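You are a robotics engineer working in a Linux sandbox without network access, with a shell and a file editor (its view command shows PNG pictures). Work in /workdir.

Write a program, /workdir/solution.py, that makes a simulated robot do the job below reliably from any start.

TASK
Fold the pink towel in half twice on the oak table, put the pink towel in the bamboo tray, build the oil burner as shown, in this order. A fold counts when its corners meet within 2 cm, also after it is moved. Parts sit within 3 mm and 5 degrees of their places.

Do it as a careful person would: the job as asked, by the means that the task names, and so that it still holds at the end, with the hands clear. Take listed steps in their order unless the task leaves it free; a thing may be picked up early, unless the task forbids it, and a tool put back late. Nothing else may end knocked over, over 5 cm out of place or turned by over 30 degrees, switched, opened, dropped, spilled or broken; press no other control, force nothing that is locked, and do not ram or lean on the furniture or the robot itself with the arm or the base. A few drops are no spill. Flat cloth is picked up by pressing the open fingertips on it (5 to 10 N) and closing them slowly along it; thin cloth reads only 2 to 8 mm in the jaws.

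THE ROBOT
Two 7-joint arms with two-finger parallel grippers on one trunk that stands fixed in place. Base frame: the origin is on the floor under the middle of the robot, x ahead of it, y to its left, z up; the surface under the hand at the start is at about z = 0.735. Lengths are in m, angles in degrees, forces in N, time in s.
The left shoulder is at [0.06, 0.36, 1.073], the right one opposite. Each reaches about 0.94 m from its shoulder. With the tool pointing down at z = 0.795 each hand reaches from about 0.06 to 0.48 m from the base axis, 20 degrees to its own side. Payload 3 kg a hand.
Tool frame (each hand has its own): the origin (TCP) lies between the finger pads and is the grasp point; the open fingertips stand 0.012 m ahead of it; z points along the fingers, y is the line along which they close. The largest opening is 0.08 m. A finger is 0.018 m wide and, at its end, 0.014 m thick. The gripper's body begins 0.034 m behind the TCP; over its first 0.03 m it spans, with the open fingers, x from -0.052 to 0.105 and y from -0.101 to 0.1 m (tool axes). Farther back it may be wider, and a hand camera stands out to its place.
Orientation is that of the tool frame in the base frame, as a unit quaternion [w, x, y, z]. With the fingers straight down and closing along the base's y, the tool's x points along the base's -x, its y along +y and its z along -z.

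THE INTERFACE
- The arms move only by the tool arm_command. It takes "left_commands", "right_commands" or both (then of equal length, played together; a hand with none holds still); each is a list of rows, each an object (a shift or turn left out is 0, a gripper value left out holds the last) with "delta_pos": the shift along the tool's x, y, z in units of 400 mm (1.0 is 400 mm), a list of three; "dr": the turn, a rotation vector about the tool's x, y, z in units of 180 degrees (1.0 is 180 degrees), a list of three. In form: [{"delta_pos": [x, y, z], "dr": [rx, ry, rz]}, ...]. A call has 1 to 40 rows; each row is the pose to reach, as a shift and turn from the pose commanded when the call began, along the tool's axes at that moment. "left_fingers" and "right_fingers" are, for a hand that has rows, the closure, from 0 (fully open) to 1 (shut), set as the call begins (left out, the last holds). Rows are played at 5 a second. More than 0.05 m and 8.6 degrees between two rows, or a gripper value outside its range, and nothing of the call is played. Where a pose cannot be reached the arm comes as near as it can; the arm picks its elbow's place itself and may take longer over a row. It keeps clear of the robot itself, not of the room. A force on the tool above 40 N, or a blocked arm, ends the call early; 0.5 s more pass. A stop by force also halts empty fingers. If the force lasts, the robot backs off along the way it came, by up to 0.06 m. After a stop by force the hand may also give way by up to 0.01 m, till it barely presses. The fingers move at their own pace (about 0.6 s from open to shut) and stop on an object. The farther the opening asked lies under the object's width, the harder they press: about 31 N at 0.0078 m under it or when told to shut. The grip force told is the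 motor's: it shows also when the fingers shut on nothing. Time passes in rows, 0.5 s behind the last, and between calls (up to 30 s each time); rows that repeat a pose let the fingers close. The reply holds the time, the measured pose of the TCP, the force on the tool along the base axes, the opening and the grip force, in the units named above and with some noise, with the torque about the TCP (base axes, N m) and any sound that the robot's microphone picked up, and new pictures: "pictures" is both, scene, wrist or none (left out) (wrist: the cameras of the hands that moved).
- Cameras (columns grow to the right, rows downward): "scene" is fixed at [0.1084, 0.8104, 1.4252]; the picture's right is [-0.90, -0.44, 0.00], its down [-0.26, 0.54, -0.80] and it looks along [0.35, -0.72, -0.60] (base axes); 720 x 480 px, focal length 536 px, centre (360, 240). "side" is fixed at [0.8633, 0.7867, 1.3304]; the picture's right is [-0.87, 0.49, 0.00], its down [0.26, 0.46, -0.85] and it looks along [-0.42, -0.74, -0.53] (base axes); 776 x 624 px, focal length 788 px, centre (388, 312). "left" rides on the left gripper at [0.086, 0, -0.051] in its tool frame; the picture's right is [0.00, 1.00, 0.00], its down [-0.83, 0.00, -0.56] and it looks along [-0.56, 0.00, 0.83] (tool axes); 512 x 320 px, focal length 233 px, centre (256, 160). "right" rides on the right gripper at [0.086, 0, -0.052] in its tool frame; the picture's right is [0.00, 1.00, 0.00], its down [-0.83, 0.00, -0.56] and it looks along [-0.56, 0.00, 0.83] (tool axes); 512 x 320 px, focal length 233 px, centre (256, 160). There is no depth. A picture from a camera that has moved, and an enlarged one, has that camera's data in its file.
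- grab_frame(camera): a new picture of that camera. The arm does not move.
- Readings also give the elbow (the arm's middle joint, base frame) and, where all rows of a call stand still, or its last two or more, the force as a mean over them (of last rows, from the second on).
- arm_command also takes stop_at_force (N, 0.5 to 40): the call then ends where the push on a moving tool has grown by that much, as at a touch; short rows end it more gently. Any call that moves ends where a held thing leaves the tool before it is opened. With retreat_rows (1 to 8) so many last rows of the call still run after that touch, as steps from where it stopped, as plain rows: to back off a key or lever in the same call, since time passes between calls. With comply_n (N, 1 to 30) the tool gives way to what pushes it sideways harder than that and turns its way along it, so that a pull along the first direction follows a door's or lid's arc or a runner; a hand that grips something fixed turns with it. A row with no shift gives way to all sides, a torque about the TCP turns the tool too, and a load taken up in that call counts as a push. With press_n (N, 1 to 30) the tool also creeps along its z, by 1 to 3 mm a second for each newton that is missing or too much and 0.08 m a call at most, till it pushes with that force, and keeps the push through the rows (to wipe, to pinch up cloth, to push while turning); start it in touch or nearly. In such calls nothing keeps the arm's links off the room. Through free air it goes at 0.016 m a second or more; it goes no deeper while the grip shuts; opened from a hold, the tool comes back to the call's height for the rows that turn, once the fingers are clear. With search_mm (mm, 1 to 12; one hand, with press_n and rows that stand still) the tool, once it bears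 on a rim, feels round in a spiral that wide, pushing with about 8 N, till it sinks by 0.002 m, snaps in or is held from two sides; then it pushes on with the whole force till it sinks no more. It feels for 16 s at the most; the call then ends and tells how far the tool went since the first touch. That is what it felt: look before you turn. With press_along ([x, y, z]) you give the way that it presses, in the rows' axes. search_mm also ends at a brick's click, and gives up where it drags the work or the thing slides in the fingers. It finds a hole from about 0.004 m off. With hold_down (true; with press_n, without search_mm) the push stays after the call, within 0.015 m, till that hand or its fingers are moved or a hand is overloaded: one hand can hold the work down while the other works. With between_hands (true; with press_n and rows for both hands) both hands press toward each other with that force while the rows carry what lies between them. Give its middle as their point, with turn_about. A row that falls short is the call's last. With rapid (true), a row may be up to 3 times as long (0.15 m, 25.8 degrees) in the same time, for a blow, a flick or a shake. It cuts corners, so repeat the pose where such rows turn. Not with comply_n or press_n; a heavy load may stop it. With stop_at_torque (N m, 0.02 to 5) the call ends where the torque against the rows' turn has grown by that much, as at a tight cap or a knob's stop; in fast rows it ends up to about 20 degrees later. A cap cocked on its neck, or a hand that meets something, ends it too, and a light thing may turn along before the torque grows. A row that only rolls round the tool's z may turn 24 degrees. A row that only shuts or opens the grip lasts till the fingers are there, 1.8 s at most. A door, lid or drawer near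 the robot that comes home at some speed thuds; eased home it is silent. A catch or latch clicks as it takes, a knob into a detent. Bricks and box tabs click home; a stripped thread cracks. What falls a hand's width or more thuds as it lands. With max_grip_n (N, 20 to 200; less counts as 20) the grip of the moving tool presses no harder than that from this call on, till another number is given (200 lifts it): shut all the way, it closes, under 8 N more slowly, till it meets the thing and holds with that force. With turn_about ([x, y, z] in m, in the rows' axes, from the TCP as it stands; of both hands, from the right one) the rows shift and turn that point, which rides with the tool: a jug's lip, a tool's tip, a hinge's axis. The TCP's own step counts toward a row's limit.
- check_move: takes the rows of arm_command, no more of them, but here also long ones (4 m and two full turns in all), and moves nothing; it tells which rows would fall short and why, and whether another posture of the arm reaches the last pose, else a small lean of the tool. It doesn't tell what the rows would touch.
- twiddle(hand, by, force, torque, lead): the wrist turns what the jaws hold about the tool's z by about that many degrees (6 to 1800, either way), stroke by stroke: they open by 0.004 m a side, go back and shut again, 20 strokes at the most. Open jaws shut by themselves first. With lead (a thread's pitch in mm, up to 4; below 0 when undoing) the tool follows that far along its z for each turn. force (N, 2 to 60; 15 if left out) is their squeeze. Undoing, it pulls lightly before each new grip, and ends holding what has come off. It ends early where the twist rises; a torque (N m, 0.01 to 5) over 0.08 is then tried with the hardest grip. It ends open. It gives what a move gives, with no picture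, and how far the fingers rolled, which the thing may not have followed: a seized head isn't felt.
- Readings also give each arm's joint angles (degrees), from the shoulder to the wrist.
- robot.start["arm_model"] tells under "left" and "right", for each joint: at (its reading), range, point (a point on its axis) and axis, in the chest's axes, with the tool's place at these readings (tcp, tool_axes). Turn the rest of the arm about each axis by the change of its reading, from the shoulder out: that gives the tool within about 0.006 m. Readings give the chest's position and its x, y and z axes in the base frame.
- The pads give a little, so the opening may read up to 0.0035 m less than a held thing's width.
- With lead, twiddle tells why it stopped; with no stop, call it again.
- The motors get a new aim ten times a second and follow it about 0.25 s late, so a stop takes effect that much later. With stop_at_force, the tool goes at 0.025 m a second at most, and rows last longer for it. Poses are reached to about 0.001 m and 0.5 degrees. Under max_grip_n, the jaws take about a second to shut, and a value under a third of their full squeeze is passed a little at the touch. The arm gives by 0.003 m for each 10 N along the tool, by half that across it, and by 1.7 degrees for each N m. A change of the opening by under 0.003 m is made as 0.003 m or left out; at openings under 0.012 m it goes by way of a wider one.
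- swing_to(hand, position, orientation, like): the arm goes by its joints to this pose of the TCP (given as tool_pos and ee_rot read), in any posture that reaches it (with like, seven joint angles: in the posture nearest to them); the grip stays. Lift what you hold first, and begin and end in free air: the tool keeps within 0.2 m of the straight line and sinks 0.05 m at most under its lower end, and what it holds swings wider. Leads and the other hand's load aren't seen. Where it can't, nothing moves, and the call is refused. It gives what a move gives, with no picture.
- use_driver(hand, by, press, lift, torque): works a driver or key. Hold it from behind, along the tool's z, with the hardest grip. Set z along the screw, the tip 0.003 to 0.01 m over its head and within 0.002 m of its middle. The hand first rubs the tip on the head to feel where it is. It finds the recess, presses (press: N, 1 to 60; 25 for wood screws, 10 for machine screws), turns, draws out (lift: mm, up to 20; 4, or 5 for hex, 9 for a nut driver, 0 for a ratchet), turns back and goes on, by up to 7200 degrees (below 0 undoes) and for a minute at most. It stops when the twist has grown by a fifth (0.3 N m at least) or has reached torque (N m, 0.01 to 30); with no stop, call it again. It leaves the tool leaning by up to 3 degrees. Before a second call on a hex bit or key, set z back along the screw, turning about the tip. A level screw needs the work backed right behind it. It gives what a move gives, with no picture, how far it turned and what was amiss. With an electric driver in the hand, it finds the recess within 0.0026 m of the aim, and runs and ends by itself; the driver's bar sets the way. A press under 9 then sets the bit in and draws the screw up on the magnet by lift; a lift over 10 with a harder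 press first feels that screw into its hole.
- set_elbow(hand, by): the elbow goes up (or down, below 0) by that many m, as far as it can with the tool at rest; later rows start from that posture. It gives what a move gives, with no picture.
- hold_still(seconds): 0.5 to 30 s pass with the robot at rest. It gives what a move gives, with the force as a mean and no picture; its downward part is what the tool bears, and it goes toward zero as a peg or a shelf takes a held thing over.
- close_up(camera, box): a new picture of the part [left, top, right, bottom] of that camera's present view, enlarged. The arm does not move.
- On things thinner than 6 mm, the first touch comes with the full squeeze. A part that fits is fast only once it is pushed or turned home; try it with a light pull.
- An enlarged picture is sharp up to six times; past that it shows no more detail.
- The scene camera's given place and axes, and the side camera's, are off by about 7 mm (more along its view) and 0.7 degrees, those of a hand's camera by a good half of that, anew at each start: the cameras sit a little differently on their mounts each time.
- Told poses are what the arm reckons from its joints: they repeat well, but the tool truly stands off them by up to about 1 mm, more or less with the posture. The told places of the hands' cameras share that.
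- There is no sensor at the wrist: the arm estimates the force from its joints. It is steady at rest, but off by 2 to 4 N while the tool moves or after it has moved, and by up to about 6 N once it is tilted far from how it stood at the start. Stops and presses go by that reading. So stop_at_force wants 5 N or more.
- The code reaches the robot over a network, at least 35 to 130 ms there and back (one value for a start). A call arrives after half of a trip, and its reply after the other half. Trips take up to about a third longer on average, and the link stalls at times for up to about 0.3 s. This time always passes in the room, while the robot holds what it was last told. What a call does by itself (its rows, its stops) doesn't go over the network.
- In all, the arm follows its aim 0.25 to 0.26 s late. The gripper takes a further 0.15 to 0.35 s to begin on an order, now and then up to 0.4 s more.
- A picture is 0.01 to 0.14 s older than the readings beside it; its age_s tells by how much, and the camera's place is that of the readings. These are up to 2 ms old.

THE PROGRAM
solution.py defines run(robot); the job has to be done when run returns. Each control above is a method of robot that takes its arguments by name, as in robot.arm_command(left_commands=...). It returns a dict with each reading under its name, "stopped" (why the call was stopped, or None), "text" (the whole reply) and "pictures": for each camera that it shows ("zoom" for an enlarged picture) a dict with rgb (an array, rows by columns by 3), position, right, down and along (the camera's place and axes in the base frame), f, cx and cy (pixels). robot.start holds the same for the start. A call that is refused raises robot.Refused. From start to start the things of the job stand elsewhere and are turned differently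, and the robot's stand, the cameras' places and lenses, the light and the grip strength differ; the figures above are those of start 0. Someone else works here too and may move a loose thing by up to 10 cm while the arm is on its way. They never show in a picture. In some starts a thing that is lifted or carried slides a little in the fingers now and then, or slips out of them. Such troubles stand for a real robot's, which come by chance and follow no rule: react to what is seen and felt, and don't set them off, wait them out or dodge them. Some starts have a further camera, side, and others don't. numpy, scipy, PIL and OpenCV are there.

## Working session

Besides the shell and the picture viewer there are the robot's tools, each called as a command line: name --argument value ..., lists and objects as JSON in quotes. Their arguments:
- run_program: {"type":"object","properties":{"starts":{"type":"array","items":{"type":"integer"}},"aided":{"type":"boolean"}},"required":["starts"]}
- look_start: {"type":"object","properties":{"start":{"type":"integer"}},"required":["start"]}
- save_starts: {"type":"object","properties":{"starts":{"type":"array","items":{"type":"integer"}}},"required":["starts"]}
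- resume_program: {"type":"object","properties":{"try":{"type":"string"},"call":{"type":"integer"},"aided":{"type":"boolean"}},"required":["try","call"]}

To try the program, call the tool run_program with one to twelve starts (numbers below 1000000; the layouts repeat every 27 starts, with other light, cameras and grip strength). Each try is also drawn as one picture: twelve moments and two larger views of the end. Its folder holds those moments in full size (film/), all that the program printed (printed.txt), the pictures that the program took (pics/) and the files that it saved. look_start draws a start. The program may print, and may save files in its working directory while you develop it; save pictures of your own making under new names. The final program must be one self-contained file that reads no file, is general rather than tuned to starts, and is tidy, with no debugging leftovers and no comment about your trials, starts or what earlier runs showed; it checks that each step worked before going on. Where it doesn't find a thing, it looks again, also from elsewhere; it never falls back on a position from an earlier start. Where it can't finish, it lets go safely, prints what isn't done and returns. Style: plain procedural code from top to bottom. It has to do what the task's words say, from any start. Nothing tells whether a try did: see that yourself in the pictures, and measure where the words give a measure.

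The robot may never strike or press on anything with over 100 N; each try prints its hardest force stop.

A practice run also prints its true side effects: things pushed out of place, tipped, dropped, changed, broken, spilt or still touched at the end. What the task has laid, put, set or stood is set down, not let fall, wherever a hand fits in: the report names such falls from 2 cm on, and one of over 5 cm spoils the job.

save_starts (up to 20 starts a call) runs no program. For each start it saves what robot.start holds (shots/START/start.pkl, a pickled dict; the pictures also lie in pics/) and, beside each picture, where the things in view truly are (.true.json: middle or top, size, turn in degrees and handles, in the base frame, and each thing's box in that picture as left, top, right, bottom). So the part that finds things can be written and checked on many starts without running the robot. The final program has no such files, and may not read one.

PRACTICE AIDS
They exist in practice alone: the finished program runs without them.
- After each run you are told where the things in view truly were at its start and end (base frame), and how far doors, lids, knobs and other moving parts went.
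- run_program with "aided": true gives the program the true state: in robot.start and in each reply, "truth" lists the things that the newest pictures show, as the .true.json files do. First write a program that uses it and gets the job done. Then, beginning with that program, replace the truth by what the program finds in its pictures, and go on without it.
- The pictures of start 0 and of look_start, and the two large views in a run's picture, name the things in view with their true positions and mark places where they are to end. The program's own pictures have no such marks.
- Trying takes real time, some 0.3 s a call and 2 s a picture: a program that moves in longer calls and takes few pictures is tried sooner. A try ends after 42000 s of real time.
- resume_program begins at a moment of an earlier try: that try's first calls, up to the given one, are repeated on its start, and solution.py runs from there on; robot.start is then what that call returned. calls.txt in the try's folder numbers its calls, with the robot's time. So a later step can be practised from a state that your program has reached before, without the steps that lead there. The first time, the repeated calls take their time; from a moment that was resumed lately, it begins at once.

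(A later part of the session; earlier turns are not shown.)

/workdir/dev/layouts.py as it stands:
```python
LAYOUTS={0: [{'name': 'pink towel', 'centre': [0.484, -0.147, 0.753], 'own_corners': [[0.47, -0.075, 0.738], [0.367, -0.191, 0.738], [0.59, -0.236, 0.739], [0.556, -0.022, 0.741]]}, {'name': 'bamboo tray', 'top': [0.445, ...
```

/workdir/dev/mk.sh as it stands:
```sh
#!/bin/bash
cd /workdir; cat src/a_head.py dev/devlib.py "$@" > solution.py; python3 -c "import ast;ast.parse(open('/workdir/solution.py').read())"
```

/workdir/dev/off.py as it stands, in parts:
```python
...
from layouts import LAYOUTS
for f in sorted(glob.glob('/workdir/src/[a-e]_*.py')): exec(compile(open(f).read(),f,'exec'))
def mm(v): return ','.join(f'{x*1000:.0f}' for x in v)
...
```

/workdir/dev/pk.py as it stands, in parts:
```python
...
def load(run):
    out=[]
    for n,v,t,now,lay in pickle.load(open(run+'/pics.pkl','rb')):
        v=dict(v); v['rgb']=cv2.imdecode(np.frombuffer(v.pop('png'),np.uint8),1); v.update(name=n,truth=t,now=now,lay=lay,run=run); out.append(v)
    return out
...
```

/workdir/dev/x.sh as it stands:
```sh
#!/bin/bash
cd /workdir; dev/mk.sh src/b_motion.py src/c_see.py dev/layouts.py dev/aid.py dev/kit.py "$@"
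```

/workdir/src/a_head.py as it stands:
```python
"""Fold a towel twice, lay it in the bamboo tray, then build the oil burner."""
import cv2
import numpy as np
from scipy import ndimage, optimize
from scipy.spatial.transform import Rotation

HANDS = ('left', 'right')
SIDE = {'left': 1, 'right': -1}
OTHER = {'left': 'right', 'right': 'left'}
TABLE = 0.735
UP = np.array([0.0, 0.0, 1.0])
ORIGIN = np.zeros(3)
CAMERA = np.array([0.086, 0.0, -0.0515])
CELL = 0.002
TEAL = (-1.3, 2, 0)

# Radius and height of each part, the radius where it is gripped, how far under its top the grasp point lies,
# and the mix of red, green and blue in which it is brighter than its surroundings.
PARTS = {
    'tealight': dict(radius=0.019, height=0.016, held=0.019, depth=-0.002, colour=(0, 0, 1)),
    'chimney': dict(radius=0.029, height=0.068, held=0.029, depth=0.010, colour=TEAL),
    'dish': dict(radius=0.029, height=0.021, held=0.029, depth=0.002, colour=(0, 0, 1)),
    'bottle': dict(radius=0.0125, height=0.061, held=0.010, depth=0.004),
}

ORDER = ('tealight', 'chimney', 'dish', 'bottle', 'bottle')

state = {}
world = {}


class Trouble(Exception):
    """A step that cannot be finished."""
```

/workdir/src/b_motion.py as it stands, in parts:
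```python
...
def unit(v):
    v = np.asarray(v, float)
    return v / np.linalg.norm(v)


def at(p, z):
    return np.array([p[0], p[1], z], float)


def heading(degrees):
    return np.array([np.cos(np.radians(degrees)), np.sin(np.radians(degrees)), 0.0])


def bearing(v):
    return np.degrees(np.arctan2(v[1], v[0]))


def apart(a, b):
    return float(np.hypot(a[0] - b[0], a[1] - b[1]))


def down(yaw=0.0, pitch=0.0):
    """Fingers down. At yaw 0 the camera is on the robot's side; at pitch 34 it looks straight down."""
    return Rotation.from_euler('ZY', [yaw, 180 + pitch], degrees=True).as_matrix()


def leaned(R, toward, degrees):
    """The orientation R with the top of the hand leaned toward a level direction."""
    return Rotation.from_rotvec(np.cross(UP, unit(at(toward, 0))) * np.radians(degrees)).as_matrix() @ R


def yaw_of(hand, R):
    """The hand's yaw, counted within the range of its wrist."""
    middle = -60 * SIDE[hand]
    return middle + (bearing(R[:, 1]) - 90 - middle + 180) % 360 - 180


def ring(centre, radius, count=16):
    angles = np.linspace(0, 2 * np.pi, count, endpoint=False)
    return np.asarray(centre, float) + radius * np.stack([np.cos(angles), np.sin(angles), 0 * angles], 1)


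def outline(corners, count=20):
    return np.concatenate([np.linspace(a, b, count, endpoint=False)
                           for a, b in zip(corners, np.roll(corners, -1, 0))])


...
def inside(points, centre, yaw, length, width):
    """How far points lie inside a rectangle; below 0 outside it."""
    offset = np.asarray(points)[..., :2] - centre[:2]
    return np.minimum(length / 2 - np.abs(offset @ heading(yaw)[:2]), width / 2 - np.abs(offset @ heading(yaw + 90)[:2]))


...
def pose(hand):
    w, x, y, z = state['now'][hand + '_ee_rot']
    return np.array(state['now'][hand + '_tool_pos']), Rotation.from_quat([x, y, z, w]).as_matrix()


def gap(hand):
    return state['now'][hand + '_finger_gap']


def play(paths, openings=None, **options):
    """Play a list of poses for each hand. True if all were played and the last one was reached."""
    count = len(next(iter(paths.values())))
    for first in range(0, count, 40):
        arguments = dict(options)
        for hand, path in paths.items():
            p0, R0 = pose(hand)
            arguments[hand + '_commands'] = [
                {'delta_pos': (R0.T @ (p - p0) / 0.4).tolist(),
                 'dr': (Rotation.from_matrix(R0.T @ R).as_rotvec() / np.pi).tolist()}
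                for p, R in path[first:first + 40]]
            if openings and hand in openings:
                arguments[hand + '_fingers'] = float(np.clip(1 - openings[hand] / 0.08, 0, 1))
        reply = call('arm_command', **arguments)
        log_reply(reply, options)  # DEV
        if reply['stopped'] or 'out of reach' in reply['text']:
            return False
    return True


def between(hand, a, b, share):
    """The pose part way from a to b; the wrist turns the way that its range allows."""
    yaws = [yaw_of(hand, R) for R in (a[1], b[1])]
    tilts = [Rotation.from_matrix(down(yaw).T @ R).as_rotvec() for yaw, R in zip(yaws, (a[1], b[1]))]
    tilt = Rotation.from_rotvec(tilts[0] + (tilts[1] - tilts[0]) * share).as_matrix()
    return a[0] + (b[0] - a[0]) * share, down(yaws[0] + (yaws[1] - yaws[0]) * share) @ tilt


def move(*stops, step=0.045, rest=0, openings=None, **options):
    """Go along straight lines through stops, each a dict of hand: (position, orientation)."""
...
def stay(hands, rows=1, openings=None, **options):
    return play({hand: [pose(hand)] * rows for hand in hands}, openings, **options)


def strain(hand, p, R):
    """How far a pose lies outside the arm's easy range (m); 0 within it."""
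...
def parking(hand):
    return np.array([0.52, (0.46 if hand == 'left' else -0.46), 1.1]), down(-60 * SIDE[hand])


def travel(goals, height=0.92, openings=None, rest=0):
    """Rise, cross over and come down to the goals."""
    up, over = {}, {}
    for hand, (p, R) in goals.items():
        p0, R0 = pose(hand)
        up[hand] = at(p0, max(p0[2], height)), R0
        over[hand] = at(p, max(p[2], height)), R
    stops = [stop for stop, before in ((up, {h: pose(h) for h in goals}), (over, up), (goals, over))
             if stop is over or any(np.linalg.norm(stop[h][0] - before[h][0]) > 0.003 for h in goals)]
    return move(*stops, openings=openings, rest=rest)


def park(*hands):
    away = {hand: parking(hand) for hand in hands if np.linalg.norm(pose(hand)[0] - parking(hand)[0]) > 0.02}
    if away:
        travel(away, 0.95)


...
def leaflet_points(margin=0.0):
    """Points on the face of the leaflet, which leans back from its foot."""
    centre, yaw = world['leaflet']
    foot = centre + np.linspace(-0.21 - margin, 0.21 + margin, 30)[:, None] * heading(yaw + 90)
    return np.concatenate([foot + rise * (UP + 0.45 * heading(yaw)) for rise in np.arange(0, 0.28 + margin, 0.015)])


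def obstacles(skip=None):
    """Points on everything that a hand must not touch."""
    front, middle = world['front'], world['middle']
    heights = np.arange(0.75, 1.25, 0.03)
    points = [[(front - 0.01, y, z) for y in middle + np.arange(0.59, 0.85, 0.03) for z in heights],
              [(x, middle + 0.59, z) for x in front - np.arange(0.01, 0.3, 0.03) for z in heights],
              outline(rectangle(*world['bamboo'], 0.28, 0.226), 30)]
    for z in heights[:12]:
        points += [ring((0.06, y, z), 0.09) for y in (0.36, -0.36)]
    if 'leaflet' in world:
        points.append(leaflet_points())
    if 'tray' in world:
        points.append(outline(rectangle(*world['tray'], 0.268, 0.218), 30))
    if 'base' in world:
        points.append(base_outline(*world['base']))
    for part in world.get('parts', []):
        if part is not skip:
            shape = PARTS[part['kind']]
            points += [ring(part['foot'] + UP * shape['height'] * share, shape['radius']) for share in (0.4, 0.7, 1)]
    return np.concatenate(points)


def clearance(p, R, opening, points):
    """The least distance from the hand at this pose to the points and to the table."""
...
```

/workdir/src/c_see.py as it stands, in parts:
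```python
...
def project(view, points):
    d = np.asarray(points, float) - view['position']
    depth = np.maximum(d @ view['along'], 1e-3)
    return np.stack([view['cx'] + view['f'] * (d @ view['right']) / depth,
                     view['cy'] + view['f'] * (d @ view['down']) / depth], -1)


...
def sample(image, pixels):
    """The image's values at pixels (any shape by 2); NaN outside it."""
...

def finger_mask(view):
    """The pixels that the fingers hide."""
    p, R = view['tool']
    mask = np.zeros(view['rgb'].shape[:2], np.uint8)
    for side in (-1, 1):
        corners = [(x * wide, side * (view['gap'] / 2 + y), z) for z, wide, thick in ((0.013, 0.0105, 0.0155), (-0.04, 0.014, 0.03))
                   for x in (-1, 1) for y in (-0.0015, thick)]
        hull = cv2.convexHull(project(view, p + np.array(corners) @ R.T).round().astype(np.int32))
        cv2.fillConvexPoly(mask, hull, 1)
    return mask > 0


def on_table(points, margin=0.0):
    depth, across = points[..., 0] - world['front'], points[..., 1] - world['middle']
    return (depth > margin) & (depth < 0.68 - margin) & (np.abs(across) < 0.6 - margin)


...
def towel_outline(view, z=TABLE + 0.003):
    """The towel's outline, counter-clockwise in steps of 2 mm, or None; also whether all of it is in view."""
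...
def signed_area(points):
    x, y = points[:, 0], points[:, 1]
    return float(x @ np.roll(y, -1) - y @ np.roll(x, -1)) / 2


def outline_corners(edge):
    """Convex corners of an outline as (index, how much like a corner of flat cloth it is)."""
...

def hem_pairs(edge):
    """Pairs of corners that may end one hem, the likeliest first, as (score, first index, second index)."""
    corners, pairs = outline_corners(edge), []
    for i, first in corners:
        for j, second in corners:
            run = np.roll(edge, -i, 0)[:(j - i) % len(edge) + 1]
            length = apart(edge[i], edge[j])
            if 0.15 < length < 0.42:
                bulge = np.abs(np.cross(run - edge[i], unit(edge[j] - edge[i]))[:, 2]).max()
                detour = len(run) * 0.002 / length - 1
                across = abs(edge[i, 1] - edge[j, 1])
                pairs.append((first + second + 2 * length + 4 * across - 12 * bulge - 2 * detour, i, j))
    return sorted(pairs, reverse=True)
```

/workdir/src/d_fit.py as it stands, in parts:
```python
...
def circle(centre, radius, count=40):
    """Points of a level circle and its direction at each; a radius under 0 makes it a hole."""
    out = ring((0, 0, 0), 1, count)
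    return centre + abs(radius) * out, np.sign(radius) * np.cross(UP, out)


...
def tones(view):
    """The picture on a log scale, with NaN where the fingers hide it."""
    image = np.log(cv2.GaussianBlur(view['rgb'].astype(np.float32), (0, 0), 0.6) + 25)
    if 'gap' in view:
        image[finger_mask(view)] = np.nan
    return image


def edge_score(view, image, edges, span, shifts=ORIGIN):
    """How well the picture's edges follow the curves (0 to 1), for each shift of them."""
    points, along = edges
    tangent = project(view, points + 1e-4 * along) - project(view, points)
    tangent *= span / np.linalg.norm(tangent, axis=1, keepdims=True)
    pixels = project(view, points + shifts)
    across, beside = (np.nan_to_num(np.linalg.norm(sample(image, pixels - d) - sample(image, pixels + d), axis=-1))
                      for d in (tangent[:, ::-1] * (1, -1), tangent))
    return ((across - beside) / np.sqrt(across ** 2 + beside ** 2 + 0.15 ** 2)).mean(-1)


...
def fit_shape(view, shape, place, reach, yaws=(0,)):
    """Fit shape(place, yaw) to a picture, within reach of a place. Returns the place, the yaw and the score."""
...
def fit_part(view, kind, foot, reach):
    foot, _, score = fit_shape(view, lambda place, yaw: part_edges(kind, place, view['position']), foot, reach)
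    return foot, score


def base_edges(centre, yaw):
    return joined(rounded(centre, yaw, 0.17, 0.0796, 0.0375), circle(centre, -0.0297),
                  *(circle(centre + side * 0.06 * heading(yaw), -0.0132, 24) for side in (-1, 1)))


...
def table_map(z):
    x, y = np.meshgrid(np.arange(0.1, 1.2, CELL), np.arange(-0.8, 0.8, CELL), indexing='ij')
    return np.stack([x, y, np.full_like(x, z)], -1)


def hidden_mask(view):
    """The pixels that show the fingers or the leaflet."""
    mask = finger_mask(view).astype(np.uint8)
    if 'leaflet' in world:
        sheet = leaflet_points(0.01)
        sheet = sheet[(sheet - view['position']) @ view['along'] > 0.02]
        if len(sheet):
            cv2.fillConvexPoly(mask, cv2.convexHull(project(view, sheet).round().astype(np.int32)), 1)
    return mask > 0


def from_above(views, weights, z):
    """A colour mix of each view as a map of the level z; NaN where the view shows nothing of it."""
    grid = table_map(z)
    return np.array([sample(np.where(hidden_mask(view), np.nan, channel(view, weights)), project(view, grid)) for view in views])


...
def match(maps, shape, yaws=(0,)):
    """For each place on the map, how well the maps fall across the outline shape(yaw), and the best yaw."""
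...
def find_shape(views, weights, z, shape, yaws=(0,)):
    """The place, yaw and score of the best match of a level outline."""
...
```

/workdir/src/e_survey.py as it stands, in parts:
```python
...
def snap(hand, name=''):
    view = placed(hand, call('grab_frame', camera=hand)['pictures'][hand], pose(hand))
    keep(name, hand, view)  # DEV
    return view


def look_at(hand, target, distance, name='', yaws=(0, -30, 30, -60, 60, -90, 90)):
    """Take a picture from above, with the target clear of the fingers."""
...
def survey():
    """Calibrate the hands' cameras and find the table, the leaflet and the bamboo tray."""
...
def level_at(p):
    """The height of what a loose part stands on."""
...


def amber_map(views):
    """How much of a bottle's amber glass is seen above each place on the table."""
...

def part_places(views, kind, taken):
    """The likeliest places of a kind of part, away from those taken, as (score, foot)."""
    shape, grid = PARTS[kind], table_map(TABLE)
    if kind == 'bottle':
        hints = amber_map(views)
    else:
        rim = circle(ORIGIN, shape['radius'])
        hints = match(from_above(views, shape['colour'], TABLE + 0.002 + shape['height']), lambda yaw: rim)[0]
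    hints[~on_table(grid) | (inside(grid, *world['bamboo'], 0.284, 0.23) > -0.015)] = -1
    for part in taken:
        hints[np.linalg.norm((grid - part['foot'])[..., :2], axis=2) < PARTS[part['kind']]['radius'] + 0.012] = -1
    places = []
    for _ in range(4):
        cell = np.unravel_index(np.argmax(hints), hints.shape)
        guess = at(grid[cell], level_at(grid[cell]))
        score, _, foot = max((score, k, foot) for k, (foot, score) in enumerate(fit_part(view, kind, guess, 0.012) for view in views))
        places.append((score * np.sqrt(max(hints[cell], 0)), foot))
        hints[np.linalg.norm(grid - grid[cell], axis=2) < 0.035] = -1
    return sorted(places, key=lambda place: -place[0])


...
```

```bash
cd /workdir && python3 - <<'E'
p='/workdir/src/'
s=open(p+'e_survey.py').read()
a=s.index('def part_places')
s=s[:a]+'''def likeliest_part(views, kind, taken):
    """The likeliest place of a kind of part, away from those taken, and its score."""
    shape, grid = PARTS[kind], table_map(TABLE)
    if kind == 'bottle':
        hints = amber_map(views)
    else:
        rim = circle(ORIGIN, shape['radius'])
        hints = match(from_above(views, shape['colour'], TABLE + 0.002 + shape['height']), lambda yaw: rim)[0]
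    hints[~on_table(grid) | (inside(grid, *world['bamboo'], 0.284, 0.23) > -0.015)] = 0
    fits = [(grid[0, 0], 0)]
    for _ in range(5):
        cell = np.unravel_index(np.argmax(hints), hints.shape)
        guess = at(grid[cell], level_at(grid[cell]))
        fits += [(foot, score * np.sqrt(max(hints[cell], 0))) for foot, score in (fit_part(view, kind, guess, 0.012) for view in views)
                 if all(apart(foot, part['foot']) > PARTS[part['kind']]['radius'] + 0.01 for part in taken)]
        hints[np.linalg.norm(grid - grid[cell], axis=2) < 0.03] = 0
    return max(fits, key=lambda fit: fit[1])


def move_base(centre, yaw):
    """Note a new place of the base; the parts that are built in go with it."""
    before, was = world.get('base', (centre, yaw))
    turn = (yaw - was + 90) % 180 - 90
    for part in world['parts']:
        if part['built']:
            part['foot'] = centre + Rotation.from_euler('z', turn, degrees=True).apply(part['foot'] - before)
    world['base'] = centre, was + turn


def find_parts():
    """Find the parts tray, the base and all the parts that are not yet built in."""
    built = [part for part in world.get('parts', []) if part['built']]
    missing = sorted(ORDER[len(built):], key=lambda kind: -PARTS[kind]['radius'])
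    park('right')
    views = []
    for stands in (((0.2, 0.42), (0.32, 0.42), (0.32, 0.15), (0.2, 0.15)), ((0.1, 0.0), (0.38, 0.0), (0.38, 0.3), (0.1, 0.3))):
        world['parts'] = list(built)
        for depth, across in stands:
            p = np.array([np.clip(world['front'] + depth, 0.42, 0.66), world['middle'] + across, 1.04])
            travel({'left': (p, down(0, 30))}, 1.04, {'left': 0.08}, rest=2)
            views.append(snap('left', 'parts'))
        *world['tray'], tray = find_shape(views, (-1, 0, 0.5), TABLE + 0.009, tray_edges, np.arange(-90, 90, 2))
        centre, yaw, base = find_shape(views, TEAL, TABLE + 0.018, lambda yaw: base_edges(ORIGIN, yaw), np.arange(-90, 90, 3))
        move_base(centre, yaw)
        scores = [tray, base]
        for kind in missing:
            foot, score = likeliest_part(views, kind, world['parts'])
            world['parts'].append(dict(kind=kind, foot=foot, built=False))
            scores.append(score)
        note_parts(scores)  # DEV
        if min(scores) > 0.3:
            return
    raise Trouble('not all parts of the oil burner were found')


'''
open(p+'e_survey.py','w').write(s)

s=open(p+'b_motion.py').read()
s=s.replace('''    """Play a list of poses for each hand. True if all were played and the last one was reached."""''','''    """Play a list of poses for each hand. True if nothing stopped them and the last one was reached."""''')
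s=s.replace('''        if reply['stopped'] or 'out of reach' in reply['text']:
            return False
''','''        ends = {hand: path[:first + 40][-1] for hand, path in paths.items()}
        if reply['stopped'] or ('press_n' not in options and not all(arrived(hand, *ends[hand]) for hand in ends)):
            return False
''')
s=s.replace('''def play(''','''def arrived(hand, p, R):
    p0, R0 = pose(hand)
    return np.linalg.norm(p - p0) < 0.004 and Rotation.from_matrix(R0.T @ R).magnitude() < np.radians(2)


def play(''')
a=s.index('def travel'); b=s.index('def park(')
s=s[:a]+'''def crossing_room(hand, goal, z, points, load):
    """The least room that the hand and the part in it have on the way to a goal at the height z."""
    ends = [(at(p, max(p[2], z)), R) for p, R in (pose(hand), goal)]
    room = 1.0
    for share in np.linspace(0, 1, 21)[1:-1]:
        p, R = between(hand, *ends, share)
        room = min(room, clearance(p, R, gap(hand), points))
        if load:
            shape = PARTS[load['kind']]
            high = points[(points[:, 2] > p[2] - shape['height'] - 0.012) & (points[:, 2] < p[2])]
            room = min(room, np.linalg.norm((high - p)[:, :2], axis=1).min(initial=1) - shape['radius'])
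    return room


def travel(goals, height=0.92, openings=None, rest=0, load=None):
    """Rise to this height, or higher if something is in the way, cross over and come down to the goals."""
    if 'bamboo' in world:
        points = obstacles(load)
        height = max(np.arange(height, 1.1, 0.015), default=height,
                     key=lambda z: min(0.015, *(crossing_room(hand, goals[hand], z, points, load) for hand in goals)))
    up, over = {}, {}
    for hand, (p, R) in goals.items():
        p0, R0 = pose(hand)
        up[hand] = at(p0, max(p0[2], height)), R0
        over[hand] = at(p, max(p[2], height)), R
    stops = [stop for stop, before in ((up, {h: pose(h) for h in goals}), (over, up), (goals, over))
             if stop is over or any(np.linalg.norm(stop[h][0] - before[h][0]) > 0.001 for h in goals)]
    return move(*stops, step=0.03 if load else 0.045, openings=openings, rest=rest)


def rise(hands, by):
    return move({hand: (pose(hand)[0] + UP * by, pose(hand)[1]) for hand in hands}, step=0.025)


'''+s[b:]
s=s.replace('''    if 'leaflet' in world:
        points.append(leaflet_points())
''','''    points += [leaflet_points(), world.get('heap', np.empty((0, 3)))]
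''')
open(p+'b_motion.py','w').write(s)

s=open(p+'d_fit.py').read()
s=s.replace('''    """The picture on a log scale, with NaN where the fingers hide it."""''','''    """The picture on a log scale, with NaN where the fingers or parts in the way hide it."""''')
s=s.replace('''        image[finger_mask(view)] = np.nan
''','''        hidden = finger_mask(view).astype(np.uint8)
        for kind, foot in view.get('in the way', []):
            ends = [ring(foot + UP * z, PARTS[kind]['radius'] + 0.003) for z in (0.006, PARTS[kind]['height'])]
            fill_hull(hidden, view, np.concatenate(ends))
        image[hidden > 0] = np.nan
''')
s=s.replace('''    across, beside = (np.nan_to_num(np.linalg.norm(sample(image, pixels - d) - sample(image, pixels + d), axis=-1))
                      for d in (tangent[:, ::-1] * (1, -1), tangent))
    return ((across - beside) / np.sqrt(across ** 2 + beside ** 2 + 0.15 ** 2)).mean(-1)''','''    across, beside = (np.linalg.norm(sample(image, pixels - d) - sample(image, pixels + d), axis=-1)
                      for d in (tangent[:, ::-1] * (1, -1), tangent))
    fit = (across - beside) / np.sqrt(across ** 2 + beside ** 2 + 0.15 ** 2)
    return np.nansum(fit, -1) / np.sqrt(len(points) * np.maximum(np.isfinite(fit).sum(-1), 1))''')
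s=s.replace('''            cv2.fillConvexPoly(mask, cv2.convexHull(project(view, sheet).round().astype(np.int32)), 1)''','''            fill_hull(mask, view, sheet)''')
open(p+'d_fit.py','w').write(s)

s=open(p+'c_see.py').read()
s=s.replace('''def finger_mask''','''def fill_hull(mask, view, points):
    cv2.fillConvexPoly(mask, cv2.convexHull(project(view, points).round().astype(np.int32)), 1)


def finger_mask''')
s=s.replace('''        hull = cv2.convexHull(project(view, p + np.array(corners) @ R.T).round().astype(np.int32))
        cv2.fillConvexPoly(mask, hull, 1)
''','''        fill_hull(mask, view, p + np.array(corners) @ R.T)
''')
s=s.replace('''def hem_pairs''','''def corner_at(edge, index):
    """The tip of a corner, where its two sides meet, and the directions of the next side and the one before."""
    sides = [edge[(index + way * np.arange(3, 18)) % len(edge)] for way in (1, -1)]
    ahead, behind = (unit(side[8:].mean(0) - side[:7].mean(0)) for side in sides)
    middles = [side.mean(0) for side in sides]
    run = np.linalg.lstsq(np.stack([ahead, -behind], 1), middles[1] - middles[0], rcond=None)[0][0]
    tip = middles[0] + run * ahead
    return (tip if apart(tip, edge[index]) < 0.008 else edge[index]), ahead, behind


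def corner_near(edge, guess, reach):
    """The outline's corner that is nearest to a guess, or None."""
    corners = [] if edge is None else [index for index, _ in outline_corners(edge) if apart(edge[index], guess) < reach]
    return corner_at(edge, min(corners, key=lambda index: apart(edge[index], guess))) if corners else None


def box_of(edge):
    """The smallest rectangle round an outline (corners from the near right on), its sides and how full it is."""
    corners = cv2.boxPoints(cv2.minAreaRect(edge[:, :2].astype(np.float32) * 1000)) / 1000
    corners = np.array(sorted((at(p, TABLE) for p in corners), key=lambda p: bearing(p - at(corners.mean(0), TABLE))))
    sides = sorted(apart(corners[1], corners[k]) for k in (0, 2))
    return corners, sides[::-1], signed_area(edge) / np.prod(sides)


def hem_pairs''')
open(p+'c_see.py','w').write(s)

s=open(p+'a_head.py').read()
s=s.replace("TEAL = (-1.3, 2, 0)\n","TEAL = (-1.3, 2, 0)\n\n# The towel's sides, and how far from its corners it is pinched.\nLONG, SHORT, INSET = 0.394, 0.292, 0.02\n")
open(p+'a_head.py','w').write(s)
E
cat > src/f_parts.py <<'E'
# ---------------------------------------------------------------- handling the burner's parts

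def grip_point(kind, foot, R):
    """Where the hand holds an upright part; a tilted hand holds it higher, to keep its fingertips clear."""
    shape = PARTS[kind]
    return foot + UP * (shape['height'] - shape['depth'] + 0.012 * (abs(R[2, 2]) - 1) + 0.009 * abs(R[2, 0]))


def jaws(kind, play_room):
    return min(0.08, 2 * (PARTS[kind]['held'] + play_room))


def best_yaw(hand, kind, foot, pitch, opening, points):
    """The orientation with the most room round a part, as (merit, orientation); the merit is below 0 if there is none."""
    options = [(-1, None)]
    for yaw in SIDE[hand] * np.arange(-220, 101, 10):
        R = down(yaw, pitch)
        p = grip_point(kind, foot, R)
        if max(strain(hand, p + UP * z, R) for z in (0, 0.06, 0.12)) < 0.005:
            room = min(clearance(p + UP * z, R, opening, points) for z in (0, 0.03, 0.06))
            options.append((-1 if room < 0.003 else 0.01 + min(room, 0.015) - abs(yaw + 40 * SIDE[hand]) * 2e-5 - abs(pitch) * 1e-4, R))
    return max(options, key=lambda option: option[0])


def plan_carry(part, goal):
    """A hand and its orientations for picking a part up and for setting it down at the goal, or None."""
    kind, points = part['kind'], obstacles(part)
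    for hand in HANDS:
        plans = []
        for pitch in (0, 10, -10, 20, 30, 40):
            pick = best_yaw(hand, kind, part['foot'], pitch, jaws(kind, 0.012), points)
            put = best_yaw(hand, kind, goal, pitch, jaws(kind, 0.006), points)
            if min(pick[0], put[0]) > 0:
                plans.append((pick[0] + put[0], pick[1], put[1]))
        if plans:
            return hand, *max(plans, key=lambda plan: plan[0])[1:]
    return None


def holds(hand, kind):
    return abs(gap(hand) - 2 * PARTS[kind]['held'] + 0.0015) < 0.004


def pick_up(part, hand, R):
    """Look closely at a part and grip it. False if it is not where it was."""
    kind = part['kind']
    park(OTHER[hand])
    travel({hand: (grip_point(kind, part['foot'], R) + UP * 0.06, R)}, 0.9, {hand: jaws(kind, 0.012)}, rest=1)
    foot, score = fit_part(snap(hand, 'pre ' + kind), kind, part['foot'], 0.014)
    note_fit('pre', kind, foot, score)  # DEV
    if score < 0.42:
        return False
    part['foot'], p = foot, grip_point(kind, foot, R)
    if move({hand: (p + UP * 0.035, R)}) and move({hand: (p, R)}, step=0.005, stop_at_force=8):
        foot, score = fit_part(snap(hand, 'at ' + kind), kind, foot, 0.002)
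        note_fit('at', kind, foot, score)  # DEV
        if score > 0.35 and apart(foot, p) < 0.004:
            stay([hand], 1, {hand: 0}, max_grip_n=20)
            if holds(hand, kind):
                return True
            stay([hand], 1, {hand: jaws(kind, 0.012)})
    rise([hand], 0.06)
    return False


def set_down(part, hand, R, foot, seated):
    """Lower the held part till it bears, feel for its seat if it stands high, and let go."""
    p = grip_point(part['kind'], foot, R)
    if move({hand: (p + UP * 0.015, R)}, step=0.01, rest=1):
        move({hand: (p - UP * 0.004, R)}, step=0.0015, stop_at_force=5)
    note_depth(hand, p)  # DEV
    if seated and pose(hand)[0][2] > p[2] + 0.003 and holds(hand, part['kind']):
        stay([hand], 3, press_n=6, search_mm=5, press_along=(R.T @ -UP).tolist())
        note_depth(hand, p)  # DEV
    part['foot'] = at(pose(hand)[0], foot[2])
    stay([hand], 1, {hand: jaws(part['kind'], 0.006)})
    rise([hand], 0.05)


def carry(part, goal, seated=False):
    """Take a part to the place goal(). False if there is no way to; after a mishap the parts are found anew."""
    plan = plan_carry(part, goal())
    if plan is None:
        return False
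    hand, pick, put = plan
    kind = part['kind']
    note_plan(part, plan)  # DEV
    if pick_up(part, hand, pick):
        over = grip_point(kind, goal(), put) + UP * 0.03
        if travel({hand: (over, put)}, pose(hand)[0][2] + 0.025, rest=1, load=part) and holds(hand, kind):
            if not seated or find_seat(part, hand, put, goal):
                set_down(part, hand, put, goal(), seated)
                return True
        let_go(hand)
    find_parts()
    return True


def let_go(hand):
    """Open a hand, after lowering what it holds till it bears."""
    if 0.012 < gap(hand) < 0.07 and state['now'][hand + '_grip_force'] > 8:
        p, R = pose(hand)
        move({hand: (at(p, TABLE + 0.015), R)}, step=0.003, stop_at_force=6)
    stay([hand], 1, {hand: min(0.08, gap(hand) + 0.02)})
    rise([hand], 0.05)


def free_spots(part, beyond):
    """Places left of y = beyond where a part can wait, the nearest first."""
    radius, points = PARTS[part['kind']]['radius'], obstacles(part)
    points = points[points[:, 2] < 0.83]
    others = [other['foot'] for other in world['parts'] if other is not part]
    spots = [np.array([world['front'] + depth, world['middle'] + across, 0.0])
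             for depth in np.arange(0.08, 0.5, 0.02) for across in np.arange(0.0, 0.55, 0.02)]
    spots = [at(p, level_at(p)) for p in spots
             if p[1] > beyond and strain('left', at(p, 0.83), down(-40)) == 0
             and np.linalg.norm((points - p)[:, :2], axis=1).min() > radius + 0.014
             and inside(p, *world['base'], 0.17, 0.08) < -radius - 0.04 and all(apart(p, foot) > 0.085 for foot in others)]
    return sorted(spots, key=lambda p: apart(p, part['foot']))


def set_aside(part, beyond):
    if not any(carry(part, lambda: spot) for spot in free_spots(part, beyond)[:40:3]):
        raise Trouble('the ' + part['kind'] + ' cannot be moved')


def make_room():
    """Move the parts that stand where the towel and the hands that fold it have to go."""
    def limit(part):
        shape = PARTS[part['kind']]
        return fold_place()[1] + LONG / 2 + shape['radius'] + (0.115 if shape['height'] > 0.03 else 0.04)

    for _ in range(12):
        in_the_way = [part for part in world['parts'] if part['foot'][1] < limit(part)]
        if not in_the_way:
            return
        part = max(in_the_way, key=lambda part: part['foot'][1])
        set_aside(part, limit(part) + 0.01)
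    raise Trouble('no room could be made for the towel')


# ---------------------------------------------------------------- building the burner

def seat_for(kind):
    """Where the foot of the next part of this kind belongs."""
    centre, yaw = world['base']
    if kind != 'bottle':
        return centre + UP * (0.0545 if kind == 'dish' else -0.006)
    taken = sum(part['built'] and part['kind'] == 'bottle' for part in world['parts'])
    return centre + (-0.06 if taken else 0.06) * heading(yaw) - UP * 0.006


def fit_base(view, part=None):
    """Refine the base's place from a picture, leaving out what the parts hide. True if it is seen there."""
    view = dict(view, **{'in the way': [(other['kind'], other['foot']) for other in world['parts'] if other['built'] or other is part]})
    centre, yaw, score = fit_shape(view, base_edges, world['base'][0], 0.012, world['base'][1] + np.arange(-6, 7, 3))
    note_base(centre, yaw, score)  # DEV
    if score > 0.5:
        move_base(centre, yaw)
    return score > 0.25


def inspect_base(hand, part=None):
    """Look at the base from its long side, searching for it if it has moved. Returns the picture."""
    for _ in range(3):
        centre, yaw = world['base']
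        yaws = sorted((yaw + 90 + turn for turn in (-360, -180, 0, 180)), key=lambda yaw: abs(yaw + 40 * SIDE[hand]))[:2]
        view = look_at(hand, centre, 0.2, 'base', [yaw + turn for turn in (0, 30, -30) for yaw in yaws])
        if fit_base(view, part):
            return view
        views = [view, look_at(hand, centre, 0.36, 'base')]
        move_base(*find_shape(views, TEAL, centre[2], lambda yaw: base_edges(ORIGIN, yaw), np.arange(-90, 90, 3))[:2])
    raise Trouble('the base of the oil burner was not found')


def find_seat(part, hand, R, goal):
    """With a part held over its seat, check the base's place once more and follow it. False if the part is lost."""
    kind = part['kind']
    part['foot'] = pose(hand)[0] - grip_point(kind, ORIGIN, R)
    if fit_base(snap(hand, 'over ' + kind), part):
        return True
    inspect_base(hand)
    return travel({hand: (grip_point(kind, goal(), R) + UP * 0.03, R)}, 0.85, rest=1, load=part) and holds(hand, kind)


def sits(view, part, seat):
    foot, score = fit_part(view, part['kind'], seat, 0.012)
    note_fit('seated', part['kind'], foot, score, seat)  # DEV
    return score > 0.35 and apart(foot, seat) < 0.0025


def build_in(kind):
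    """Put one part of this kind in its place on the base and see that it sits."""
    for _ in range(6):
        part = min((part for part in world['parts'] if part['kind'] == kind and not part['built']),
                   key=lambda part: apart(part['foot'], seat_for(kind)))
        if not carry(part, lambda: seat_for(kind), seated=True):
            set_aside(part, -1)
        view = inspect_base('left', part)
        if any(part is other for other in world['parts']) and sits(view, part, seat_for(kind)):
            part.update(foot=seat_for(kind), built=True)
            return
    raise Trouble('the ' + kind + ' does not sit in its place')


def build_burner():
    find_parts()
    inspect_base('left')
    for kind in ORDER:
        build_in(kind)


E
cat > src/g_towel.py <<'E'
# ---------------------------------------------------------------- handling the towel

def fold_place():
    """The middle of the near edge of the place where the towel is folded, beside the bamboo tray."""
    right = world['bamboo'][0][1] + 0.15
    reach = [0.05 + np.sqrt(max(0, 0.315 ** 2 - (y - 0.36) ** 2)) for y in (-right - INSET, right + LONG - INSET)]
    return np.array([max(world['front'] + 0.025, *reach), right + LONG / 2, TABLE])


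def see_towel(near, distance, name, z=TABLE + 0.003):
    """The towel's whole outline, looking from farther off or from elsewhere where need be."""
    for _ in range(4):
        edge, whole = towel_outline(look_at('right', near, distance, name), z)
        if whole:
            return edge
        near = fold_place() + (0.15, 0, 0) if edge is None else edge.mean(0)
        distance = min(distance + 0.06, 0.48)
    if edge is None:
        raise Trouble('the towel was not found')
    return edge


def across(direction, near_yaw):
    """The orientation, nearest to a yaw, in which the fingers close along a direction."""
    return down(near_yaw + (bearing(direction) - near_yaw) % 180 - 90)


def gripping(hands):
    return all(gap(hand) > 0.0015 for hand in hands)


def feel_down(poses, opening, force, marks):
    """Press the open fingers on the towel, unless the pictures show that its outline has left the marks."""
    if not travel({hand: (at(p, 0.81), R) for hand, (p, R) in poses.items()}, 0.86, dict.fromkeys(poses, opening), rest=1):
        return False
    for hand, points in marks.items():
        edge = towel_outline(snap(hand, 'hover'))[0]
        if edge is None or max(np.linalg.norm((edge - p)[:, :2], axis=1).min() for p in points) > 0.015:
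            print('outline moved', hand)  # DEV
            return False
    move({hand: (p + UP * 0.004, R) for hand, (p, R) in poses.items()}, step=0.005, stop_at_force=8)
    stay(poses, 3, press_n=force)
    return True


def pinch_edge(grasps, marks, opening=0.04, lean=5, beyond=0.005, z=0.751):
    """Take cloth by its edge: the inner finger pins it while the outer one scoops the edge up against it.

    grasps holds for each hand a point of the edge, the way out from the cloth and the hand's orientation."""
    poses = {hand: (at(p - (opening / 2 - beyond) * out, z), leaned(R, out, lean)) for hand, (p, out, R) in grasps.items()}
    if not feel_down(poses, opening, 6, marks):
        return False
    stroke = (opening - 0.012) / 3.2
    for k in (1, 2, 3):
        play({hand: [(pose(hand)[0] - grasps[hand][1] * stroke * share, pose(hand)[1]) for share in (0.25, 0.5)] for hand in poses},
             dict.fromkeys(poses, opening - k * stroke), press_n=6)
    stay(poses, 1, dict.fromkeys(poses, 0), press_n=6, max_grip_n=200)
    note_grip('edge')  # DEV
    return gripping(poses)


def pinch_ridge(poses, marks):
    """Take cloth by closing the fingers on top of it."""
    if not feel_down(poses, 0.04, 7, marks):
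        return False
    stay(poses, 1, dict.fromkeys(poses, 0), press_n=7, max_grip_n=200)
    note_grip('ridge')  # DEV
    return gripping(poses)


def release(hands, opening=0.05):
    stay(hands, 1, dict.fromkeys(hands, opening))
    rise(hands, 0.08)


def slide_towel(edge, goal):
    """Drag the whole towel under a light press, so that its middle comes to the goal."""
    p, R = at(edge.mean(0), 0.81), down()
    travel({'right': (p, R)}, 0.88, {'right': 0.06})
    move({'right': (at(p, 0.75), R)}, step=0.005, stop_at_force=6)
    stay(['right'], 3, press_n=4)
    move({'right': (at(goal, pose('right')[0][2]), R)}, step=0.012, press_n=4)
    rise(['right'], 0.08)


def plan_hem(edge, flat_allowed):
    """How both hands take the likeliest hem, as (by its edge or not, grasps, marks); None if there is no room."""
    points, quality = obstacles(), dict(outline_corners(edge))
    pairs = hem_pairs(edge)
    for score, first, second in pairs:
        if score < pairs[0][0] - 0.3:
            break
        (a, a_hem, a_side), (b, b_side, b_hem) = corner_at(edge, first), corner_at(edge, second)
        chord = unit(b - a)
        ends = sorted([(a, a_hem, a_side), (b, b_hem, b_side)], key=lambda end: -end[0][1])
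        turn = bearing(ends[0][0] - ends[1][0]) - 90
        flat = (flat_allowed and apart(a, b) > 0.33 and min(quality[first], quality[second]) > 0.8
                and min(a_hem @ chord, -b_hem @ chord) > 0.9)
        grasps, marks = {}, {}
        for hand, (tip, hem, side) in zip(HANDS, ends):
            out = np.cross(hem * np.sign(hem @ chord) if flat else chord, UP)
            R = across(out, turn - 90 * SIDE[hand])
            p = tip + INSET * hem if flat else at(tip + 0.028 * unit(hem + side), 0.751)
            if on_table(p, 0.0) and strain(hand, at(p, 0.79), R) < 0.01 and clearance(at(p, 0.752), R, 0.04, points) > 0.002:
                grasps[hand], marks[hand] = (p, out, R) if flat else (p, R), [tip + 0.012 * hem, tip + 0.012 * side]
        note_hem(score, a, b, flat, quality[first], quality[second], grasps)  # DEV
        if len(grasps) == 2 and apart(grasps['left'][0], grasps['right'][0]) > 0.17:
            return flat, grasps, marks
    return None


def both_hands(depth, half, z):
    """Both hands over the folding place with the towel between them, this far behind its near edge."""
    return {hand: (at(fold_place() + (depth, SIDE[hand] * half, 0), z), down(-90 * SIDE[hand])) for hand in HANDS}


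def hang_towel():
    """Lift the towel till it hangs free and draw it taut. Returns half the hands' distance, or None after a slip."""
    half = apart(pose('left')[0], pose('right')[0]) / 2
    lifted = {hand: (at(pose(hand)[0], 0.8), pose(hand)[1]) for hand in HANDS}
    if not (move(lifted, both_hands(0.1, half, 0.95), both_hands(0.1, half, 1.07), step=0.035) and gripping(HANDS)):
        return None
    move(both_hands(0.1, 0.24, 1.07), step=0.004, stop_at_force=6)
    note_grip('taut')  # DEV
    return apart(pose('left')[0], pose('right')[0]) / 2 - 0.004 if gripping(HANDS) else None


def put_back():
    """After a slip, lay down on the table what a hand still holds."""
    holding = [hand for hand in HANDS if gripping([hand])]
    if len(holding) == 1 and pose(holding[0])[0][2] > 0.86:
        hand = holding[0]
        travel({OTHER[hand]: parking(OTHER[hand])}, 0.95, {OTHER[hand]: 0.08})
        move({hand: both_hands(0.12, -0.1, 1.12)[hand]}, {hand: both_hands(0.12, 0.17, 0.8)[hand]}, step=0.03)
    if holding:
        move({hand: (at(pose(hand)[0], 0.775), pose(hand)[1]) for hand in holding}, step=0.02)
    release(HANDS)


def lay_half(half):
    """Lay the lower half of the hanging towel on the table, its free hem toward the robot."""
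    return (move(both_hands(-0.02, half, 1.05), step=0.03, rest=3)
            and move(both_hands(0.015, half, 1.015), both_hands(0.181, half, 0.875), step=0.025) and gripping(HANDS))


def lay_rest(half):
    room = min(leaflet_points()[:, 0]) - fold_place()[0]
    depth = min(0.26, room - 0.11)
    move(both_hands(depth, half, 0.81), both_hands(depth, half, 0.775), step=0.025)
    release(HANDS)


def free_corners(half):
    """The two corners of the hem that lies on the table, as the hands' cameras see them; None unless it lies flat."""
    corners = [corner_near(towel_outline(snap(hand, 'half'))[0], fold_place() + (0, SIDE[hand] * (half + INSET), 0), 0.05)
               for hand in HANDS]
    note_half(corners)  # DEV
    if any(corner is None for corner in corners) or abs(apart(corners[0][0], corners[1][0]) - LONG) > 0.012:
        return None
    return corners[0][0], corners[1][0]


def fold_over(half, left, right):
    """Bring the held hem down on the one that lies on the table, let go and stroke it home."""
    along = unit(left - right)
    back = np.cross(along, UP)

    def hem(short, z):
        return {hand: (at((left + right) / 2 + SIDE[hand] * half * along + short * back, z), across(back, -90 * SIDE[hand]))
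                for hand in HANDS}

    if not (move(hem(0.13, 0.862), hem(0.08, 0.815), hem(0.03, 0.772), step=0.02) and gripping(HANDS)):
        return put_back()
    move(hem(0.022, 0.77), hem(0.015, 0.768), step=0.008, openings=dict.fromkeys(HANDS, 0.032))
    move(hem(-0.03, 0.772), step=0.012)
    move(hem(-0.04, 0.84))


def measures(edge, length, width):
    """Whether an outline is that of a neat rectangle of this size."""
    _, sides, fill = box_of(edge)
    note_box(sides, fill)  # DEV
    return -0.015 < sides[0] - length < 0.025 and -0.015 < sides[1] - width < 0.02 and fill > 0.88


def fold_once():
    """Spread the towel and fold its long hems together. Returns the outline of the strip."""
    place, misses = fold_place(), 0
    for _ in range(10):
        edge = see_towel(place + (0.14, 0, 0), 0.38, 'spread')
        plan = plan_hem(edge, misses < 2)
        if plan is None:
            slide_towel(edge, place + (edge[:, 0].mean() - edge[:, 0].min(), 0, 0))
            continue
        flat, grasps, marks = plan
        if not (pinch_edge if flat else pinch_ridge)(grasps, marks):
            misses += 1
            release(HANDS)
            continue
        misses, half = 0, hang_towel()
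        if half is None or not lay_half(half):
            put_back()
            continue
        corners = free_corners(half) if flat and abs(half + INSET - LONG / 2) < 0.012 else None
        if corners is None:
            lay_rest(half)
            continue
        fold_over(half, *corners)
        edge = see_towel(place + (0.07, 0, 0), 0.3, 'strip', TABLE + 0.006)
        if measures(edge, LONG, SHORT / 2):
            return edge
    raise Trouble('the towel could not be spread and folded')


def fold_again(edge):
    """Take the strip by the middle of its left end and lay that on its right end. Returns the new outline."""
    hand = 'right'
    for _ in range(4):
        corner, _, _, left = box_of(edge)[0]
        along = unit(left - corner)
        back, R = np.cross(along, UP), across(along, 0)
        spot = edge[np.argmin(np.linalg.norm((edge - left - 0.07 * back)[:, :2], axis=1))]
        depth = (spot - corner) @ back

        def end(short, z):
            return {hand: (at(corner + depth * back + short * along, z), R)}

        if pinch_edge({hand: (spot, along, R)}, {hand: [spot]}, 0.044, 8, 0.007, 0.753) and gap(hand) > 0.0055:
            lifted = {hand: (at(pose(hand)[0] - 0.005 * along, 0.785), R)}
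            if move(lifted, end(0.3, 0.86), end(0.19, 0.915), step=0.025) and gripping([hand]):
                snap(hand, 'top')  # DEV
                move(end(0.11, 0.85), end(0.045, 0.782), step=0.02)
                move(end(0.035, 0.78), end(0.015, 0.778), end(-0.03, 0.782), end(-0.04, 0.84), step=0.015, openings={hand: 0.04})
                return see_towel(corner + 0.07 * back + 0.1 * along, 0.25, 'packet', TABLE + 0.012)
        release([hand])
        edge = see_towel(edge.mean(0), 0.3, 'strip', TABLE + 0.006)
        if not measures(edge, LONG, SHORT / 2):
            break
    return edge


def put_in_tray(edge):
    """Bite the corner where all four layers end and draw the folded towel into the tray, turning it to fit."""
    hand, (centre, _) = 'right', world['bamboo']
    tip, ahead, behind = corner_near(edge, box_of(edge)[0][0], 0.05)
    inward = unit(ahead + behind)
    p, R = at(tip + 0.031 * inward, 0.748), across(np.cross(inward, UP), bearing(inward))
    if not feel_down({hand: (p, R)}, 0.08, 4, {hand: [tip + 0.015 * ahead, tip + 0.015 * behind]}):
        return
    for opening in (0.065, 0.05, 0.035, 0):
        stay([hand], 1, {hand: opening}, press_n=4)
    note_grip('bite')  # DEV
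    move({hand: (at(p, 0.795), R)}, step=0.01)
    way = ((-0.115, 0.125, 0.805, 70), (-0.065, 0.06, 0.805, 115), (0.0, -0.005, 0.8, 135), (0.08, -0.05, 0.77, 135))
    move(*({hand: (at(centre + (x, y, 0), z), down(yaw))} for x, y, z, yaw in way), step=0.015)
    release([hand], 0.07)
    edge = see_towel(centre, 0.3, 'tray', TABLE + 0.017)
    measures(edge, LONG / 2, SHORT / 2)


def fold_towel():
    edge = fold_again(fold_once())
    measures(edge, LONG / 2, SHORT / 2)
    put_in_tray(edge)


E
cat > src/h_main.py <<'E'
def run(robot):
    state.update(robot=robot, now=robot.start)
    try:
        survey()
        find_parts()
        heap = see_towel(fold_place() + (0.17, 0, 0), 0.38, 'heap')
        world['heap'] = np.concatenate([heap[::3] + UP * z for z in (0.005, 0.025)])
        make_room()
        del world['heap']
        fold_towel()
        build_burner()
    except Trouble as trouble:
        print('Not done:', trouble)
    park(*HANDS)
E
cat > dev/hooks.py <<'E'
PICS=[]
def keep(name,hand,view):
    r=state.get('last',{}); v=dict(view,hand=hand); v['png']=cv2.imencode('.png',v.pop('rgb'))[1].tobytes()
    PICS.append((name,v,r.get('truth'),{k:x for k,x in state['now'].items() if k not in('pictures','truth','text','arm_model')},dict(state.get('lay',{}),call=state.get('calls'),world={k:x for k,x in copy.deepcopy(world).items() if k!='heap'})))
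    if name in('spread','strip','packet','tray','half','top'):
        t=truth('pink towel')
        if t:
            c=np.array(t[0]['own_corners']); state['c']=c
            if name=='strip':
                l=np.argsort(-c[:,1]); d=[c[a]-c[b] if c[a,2]>c[b,2] else c[b]-c[a] for a,b in((0,3),(1,2))]
                if c[0,1]<c[1,1]: d=d[::-1]
                print(f"@{state['calls']} STRIP top-bottom L {mm(d[0])} R {mm(d[1])}")
            elif name in('packet','tray'):
                o=c[np.argsort(c[:,2])]; print(f"@{state['calls']} {name.upper()} spread {mm([max(apart(p,q) for p in c for q in c)])} :",' '.join(mm(p-o[0]) for p in o[1:]),'| centre-tray',mm((t[0]['centre']-world['bamboo'][0])[:2]))
            elif name=='spread': print(f"@{state['calls']} t={state['now']['t']} spread: open {t[0]['lies_open']}",' '.join(mm((p-fold_place())[:2]) for p in c))
def dump(): pickle.dump(PICS,open('pics.pkl','wb'))
def truth(name=None): return [x for x in state.get('last',{}).get('truth') or [] if name in (None,x['name'])]
_call=call
def call(name,**a):
    state['calls']=state.get('calls',0)+1; r=_call(name,**a)
    if r.get('pictures'): state['last']=r
    return r
def lay(name): return [t for t in LAYOUTS[state['lay']['n']] if t['name']==name]
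def guess_layout(T):
    return min(LAYOUTS,key=lambda s:sum(min([apart(t.get('centre',t.get('top')),u.get('centre',u.get('top'))) for u in LAYOUTS[s] if u['name']==t['name']] or [0]) for t in T))
def note_survey(*sc):
    o=f'survey {np.round(sc,2)}'
    if 'lay' in state:
        b=lay('bamboo tray')[0]; b=np.array(b.get('top') or b['centre']); o+=f" layout {state['lay']['n']} table {mm([world['front']-b[0]+.2,world['middle']-b[1]-.345])} bamboo {mm((world['bamboo'][0]-b)[:2])}"
        for t in lay('oil burner leaflet'): o+=f" leaflet {mm((world['leaflet'][0]-t['centre']+.0965*heading(t['yaw']+90))[:2])}"
    print(o)
def note_parts(sc): print(f"@{state['calls']} parts",np.round(sc,2))
def near_true(kind,p):
    c=[t for t in truth() if KIND.get(t['name'])==kind]
    return min(c,key=lambda t:apart(t['centre'],p)) if c else None
def note_fit(tag,kind,foot,score,seat=None):
    t=near_true(kind,foot); e=apart(foot,t['centre']) if t else 0
    if seat is not None:
        B=truth('burner base'); o=''
        if t and B: o=f" true: tilt {t['tilt']} foot {t['foot_top_z'][0]} r {mm([apart(t['centre'],B[0]['centre'])])}"
        print(f"  {kind} seat off {mm1([apart(foot,seat)])} q {score:.2f}"+o)
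    elif score<.5 or e>.0025: print(f"  {tag} {kind} q {score:.2f} err {mm1([e])}",t and t['tilt'])
def note_plan(part,plan): print(f"@{state['calls']} {part['kind']} {plan[0][0]} yaws {yaw_of(plan[0],plan[1]):.0f},{yaw_of(plan[0],plan[2]):.0f} pitch {np.degrees(np.arcsin(plan[1][2,0])):.0f}",end=' ')
def note_depth(hand,p): print('dz',mm1([pose(hand)[0][2]-p[2]]),end=' ')
def note_base(c,yaw,score):
    B=truth('burner base'); print(f"[base {score:.2f} {mm1([apart(c,B[0]['centre'])]) if B else ''}]",end='')
def note_grip(tag): print(f"  @{state['calls']} {tag} gaps {mm1([gap(h) for h in HANDS])} z {mm([pose(h)[0][2] for h in HANDS])}"+(f" width {mm([apart(pose('left')[0],pose('right')[0])])}" if tag=='taut' else ''))
def note_hem(score,a,b,flat,qa,qb,grasps): print(f"  hem {score:.2f} {mm((a-fold_place())[:2])} {mm((b-fold_place())[:2])} len {mm([apart(a,b)])} q {qa:.2f} {qb:.2f} flat {flat} hands {len(grasps)}")
def note_half(cs):
    c=state.get('c'); print('  half',[None if k is None else mm((k[0]-fold_place())[:2])+('' if c is None else ' err '+mm((k[0]-min(c,key=lambda p:np.linalg.norm(p-k[0])))[:2])) for k in cs])
def note_box(sides,fill): print(f'  box {mm(sides)} fill {fill:.2f}')
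_run=run
def run(robot):
    if robot.start.get('truth'): state['lay']={'n':guess_layout(robot.start['truth'])}
    try: _run(robot)
    except Exception: print(traceback.format_exc())
    finally: print('END t',state['now']['t'],'calls',state.get('calls')); dump()
E
cat > dev/devlib.py <<'E'
import builtins, pickle, time, copy, traceback, warnings
_LOG=open('log.txt','w')
def print(*a,**k): builtins.print(*a,**k,file=_LOG,flush=True)
def mm(v): return ','.join(f'{x*1000:.0f}' for x in v)
def mm1(v): return ','.join(f'{x*1000:.1f}' for x in v)
def extra(r): return ' '.join(l for l in r['text'].split('\n') if not l.startswith(('left_','right_','chest','t:','left joints','right joints','head pan')))
def log_reply(r,options={}):
    e=extra(r).replace('; the commanded pose is now the measured one','').replace(' (the readings are from after the stop)','')
    if e and not ('stop_at_force' in options and 'limit' not in e and 'left the tool' not in e and 'reach' not in e): print(f"  [@{state.get('calls')} {e[:250]}]")
KIND={'unlit tealight':'tealight','burner chimney':'chimney','oil dish':'dish','geranium oil bottle':'bottle'}
E
cat > dev/full.sh <<'E'
#!/bin/bash
cd /workdir; dev/mk.sh src/[b-h]_*.py dev/layouts.py dev/hooks.py "$@"
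E
chmod +x dev/full.sh; dev/full.sh && python3 -m pyflakes solution.py 2>/dev/null | head; cd tmp && python3 -c "
import sys; sys.path.insert(0,'..'); import solution; print('ok')"
```

```text
ok
```

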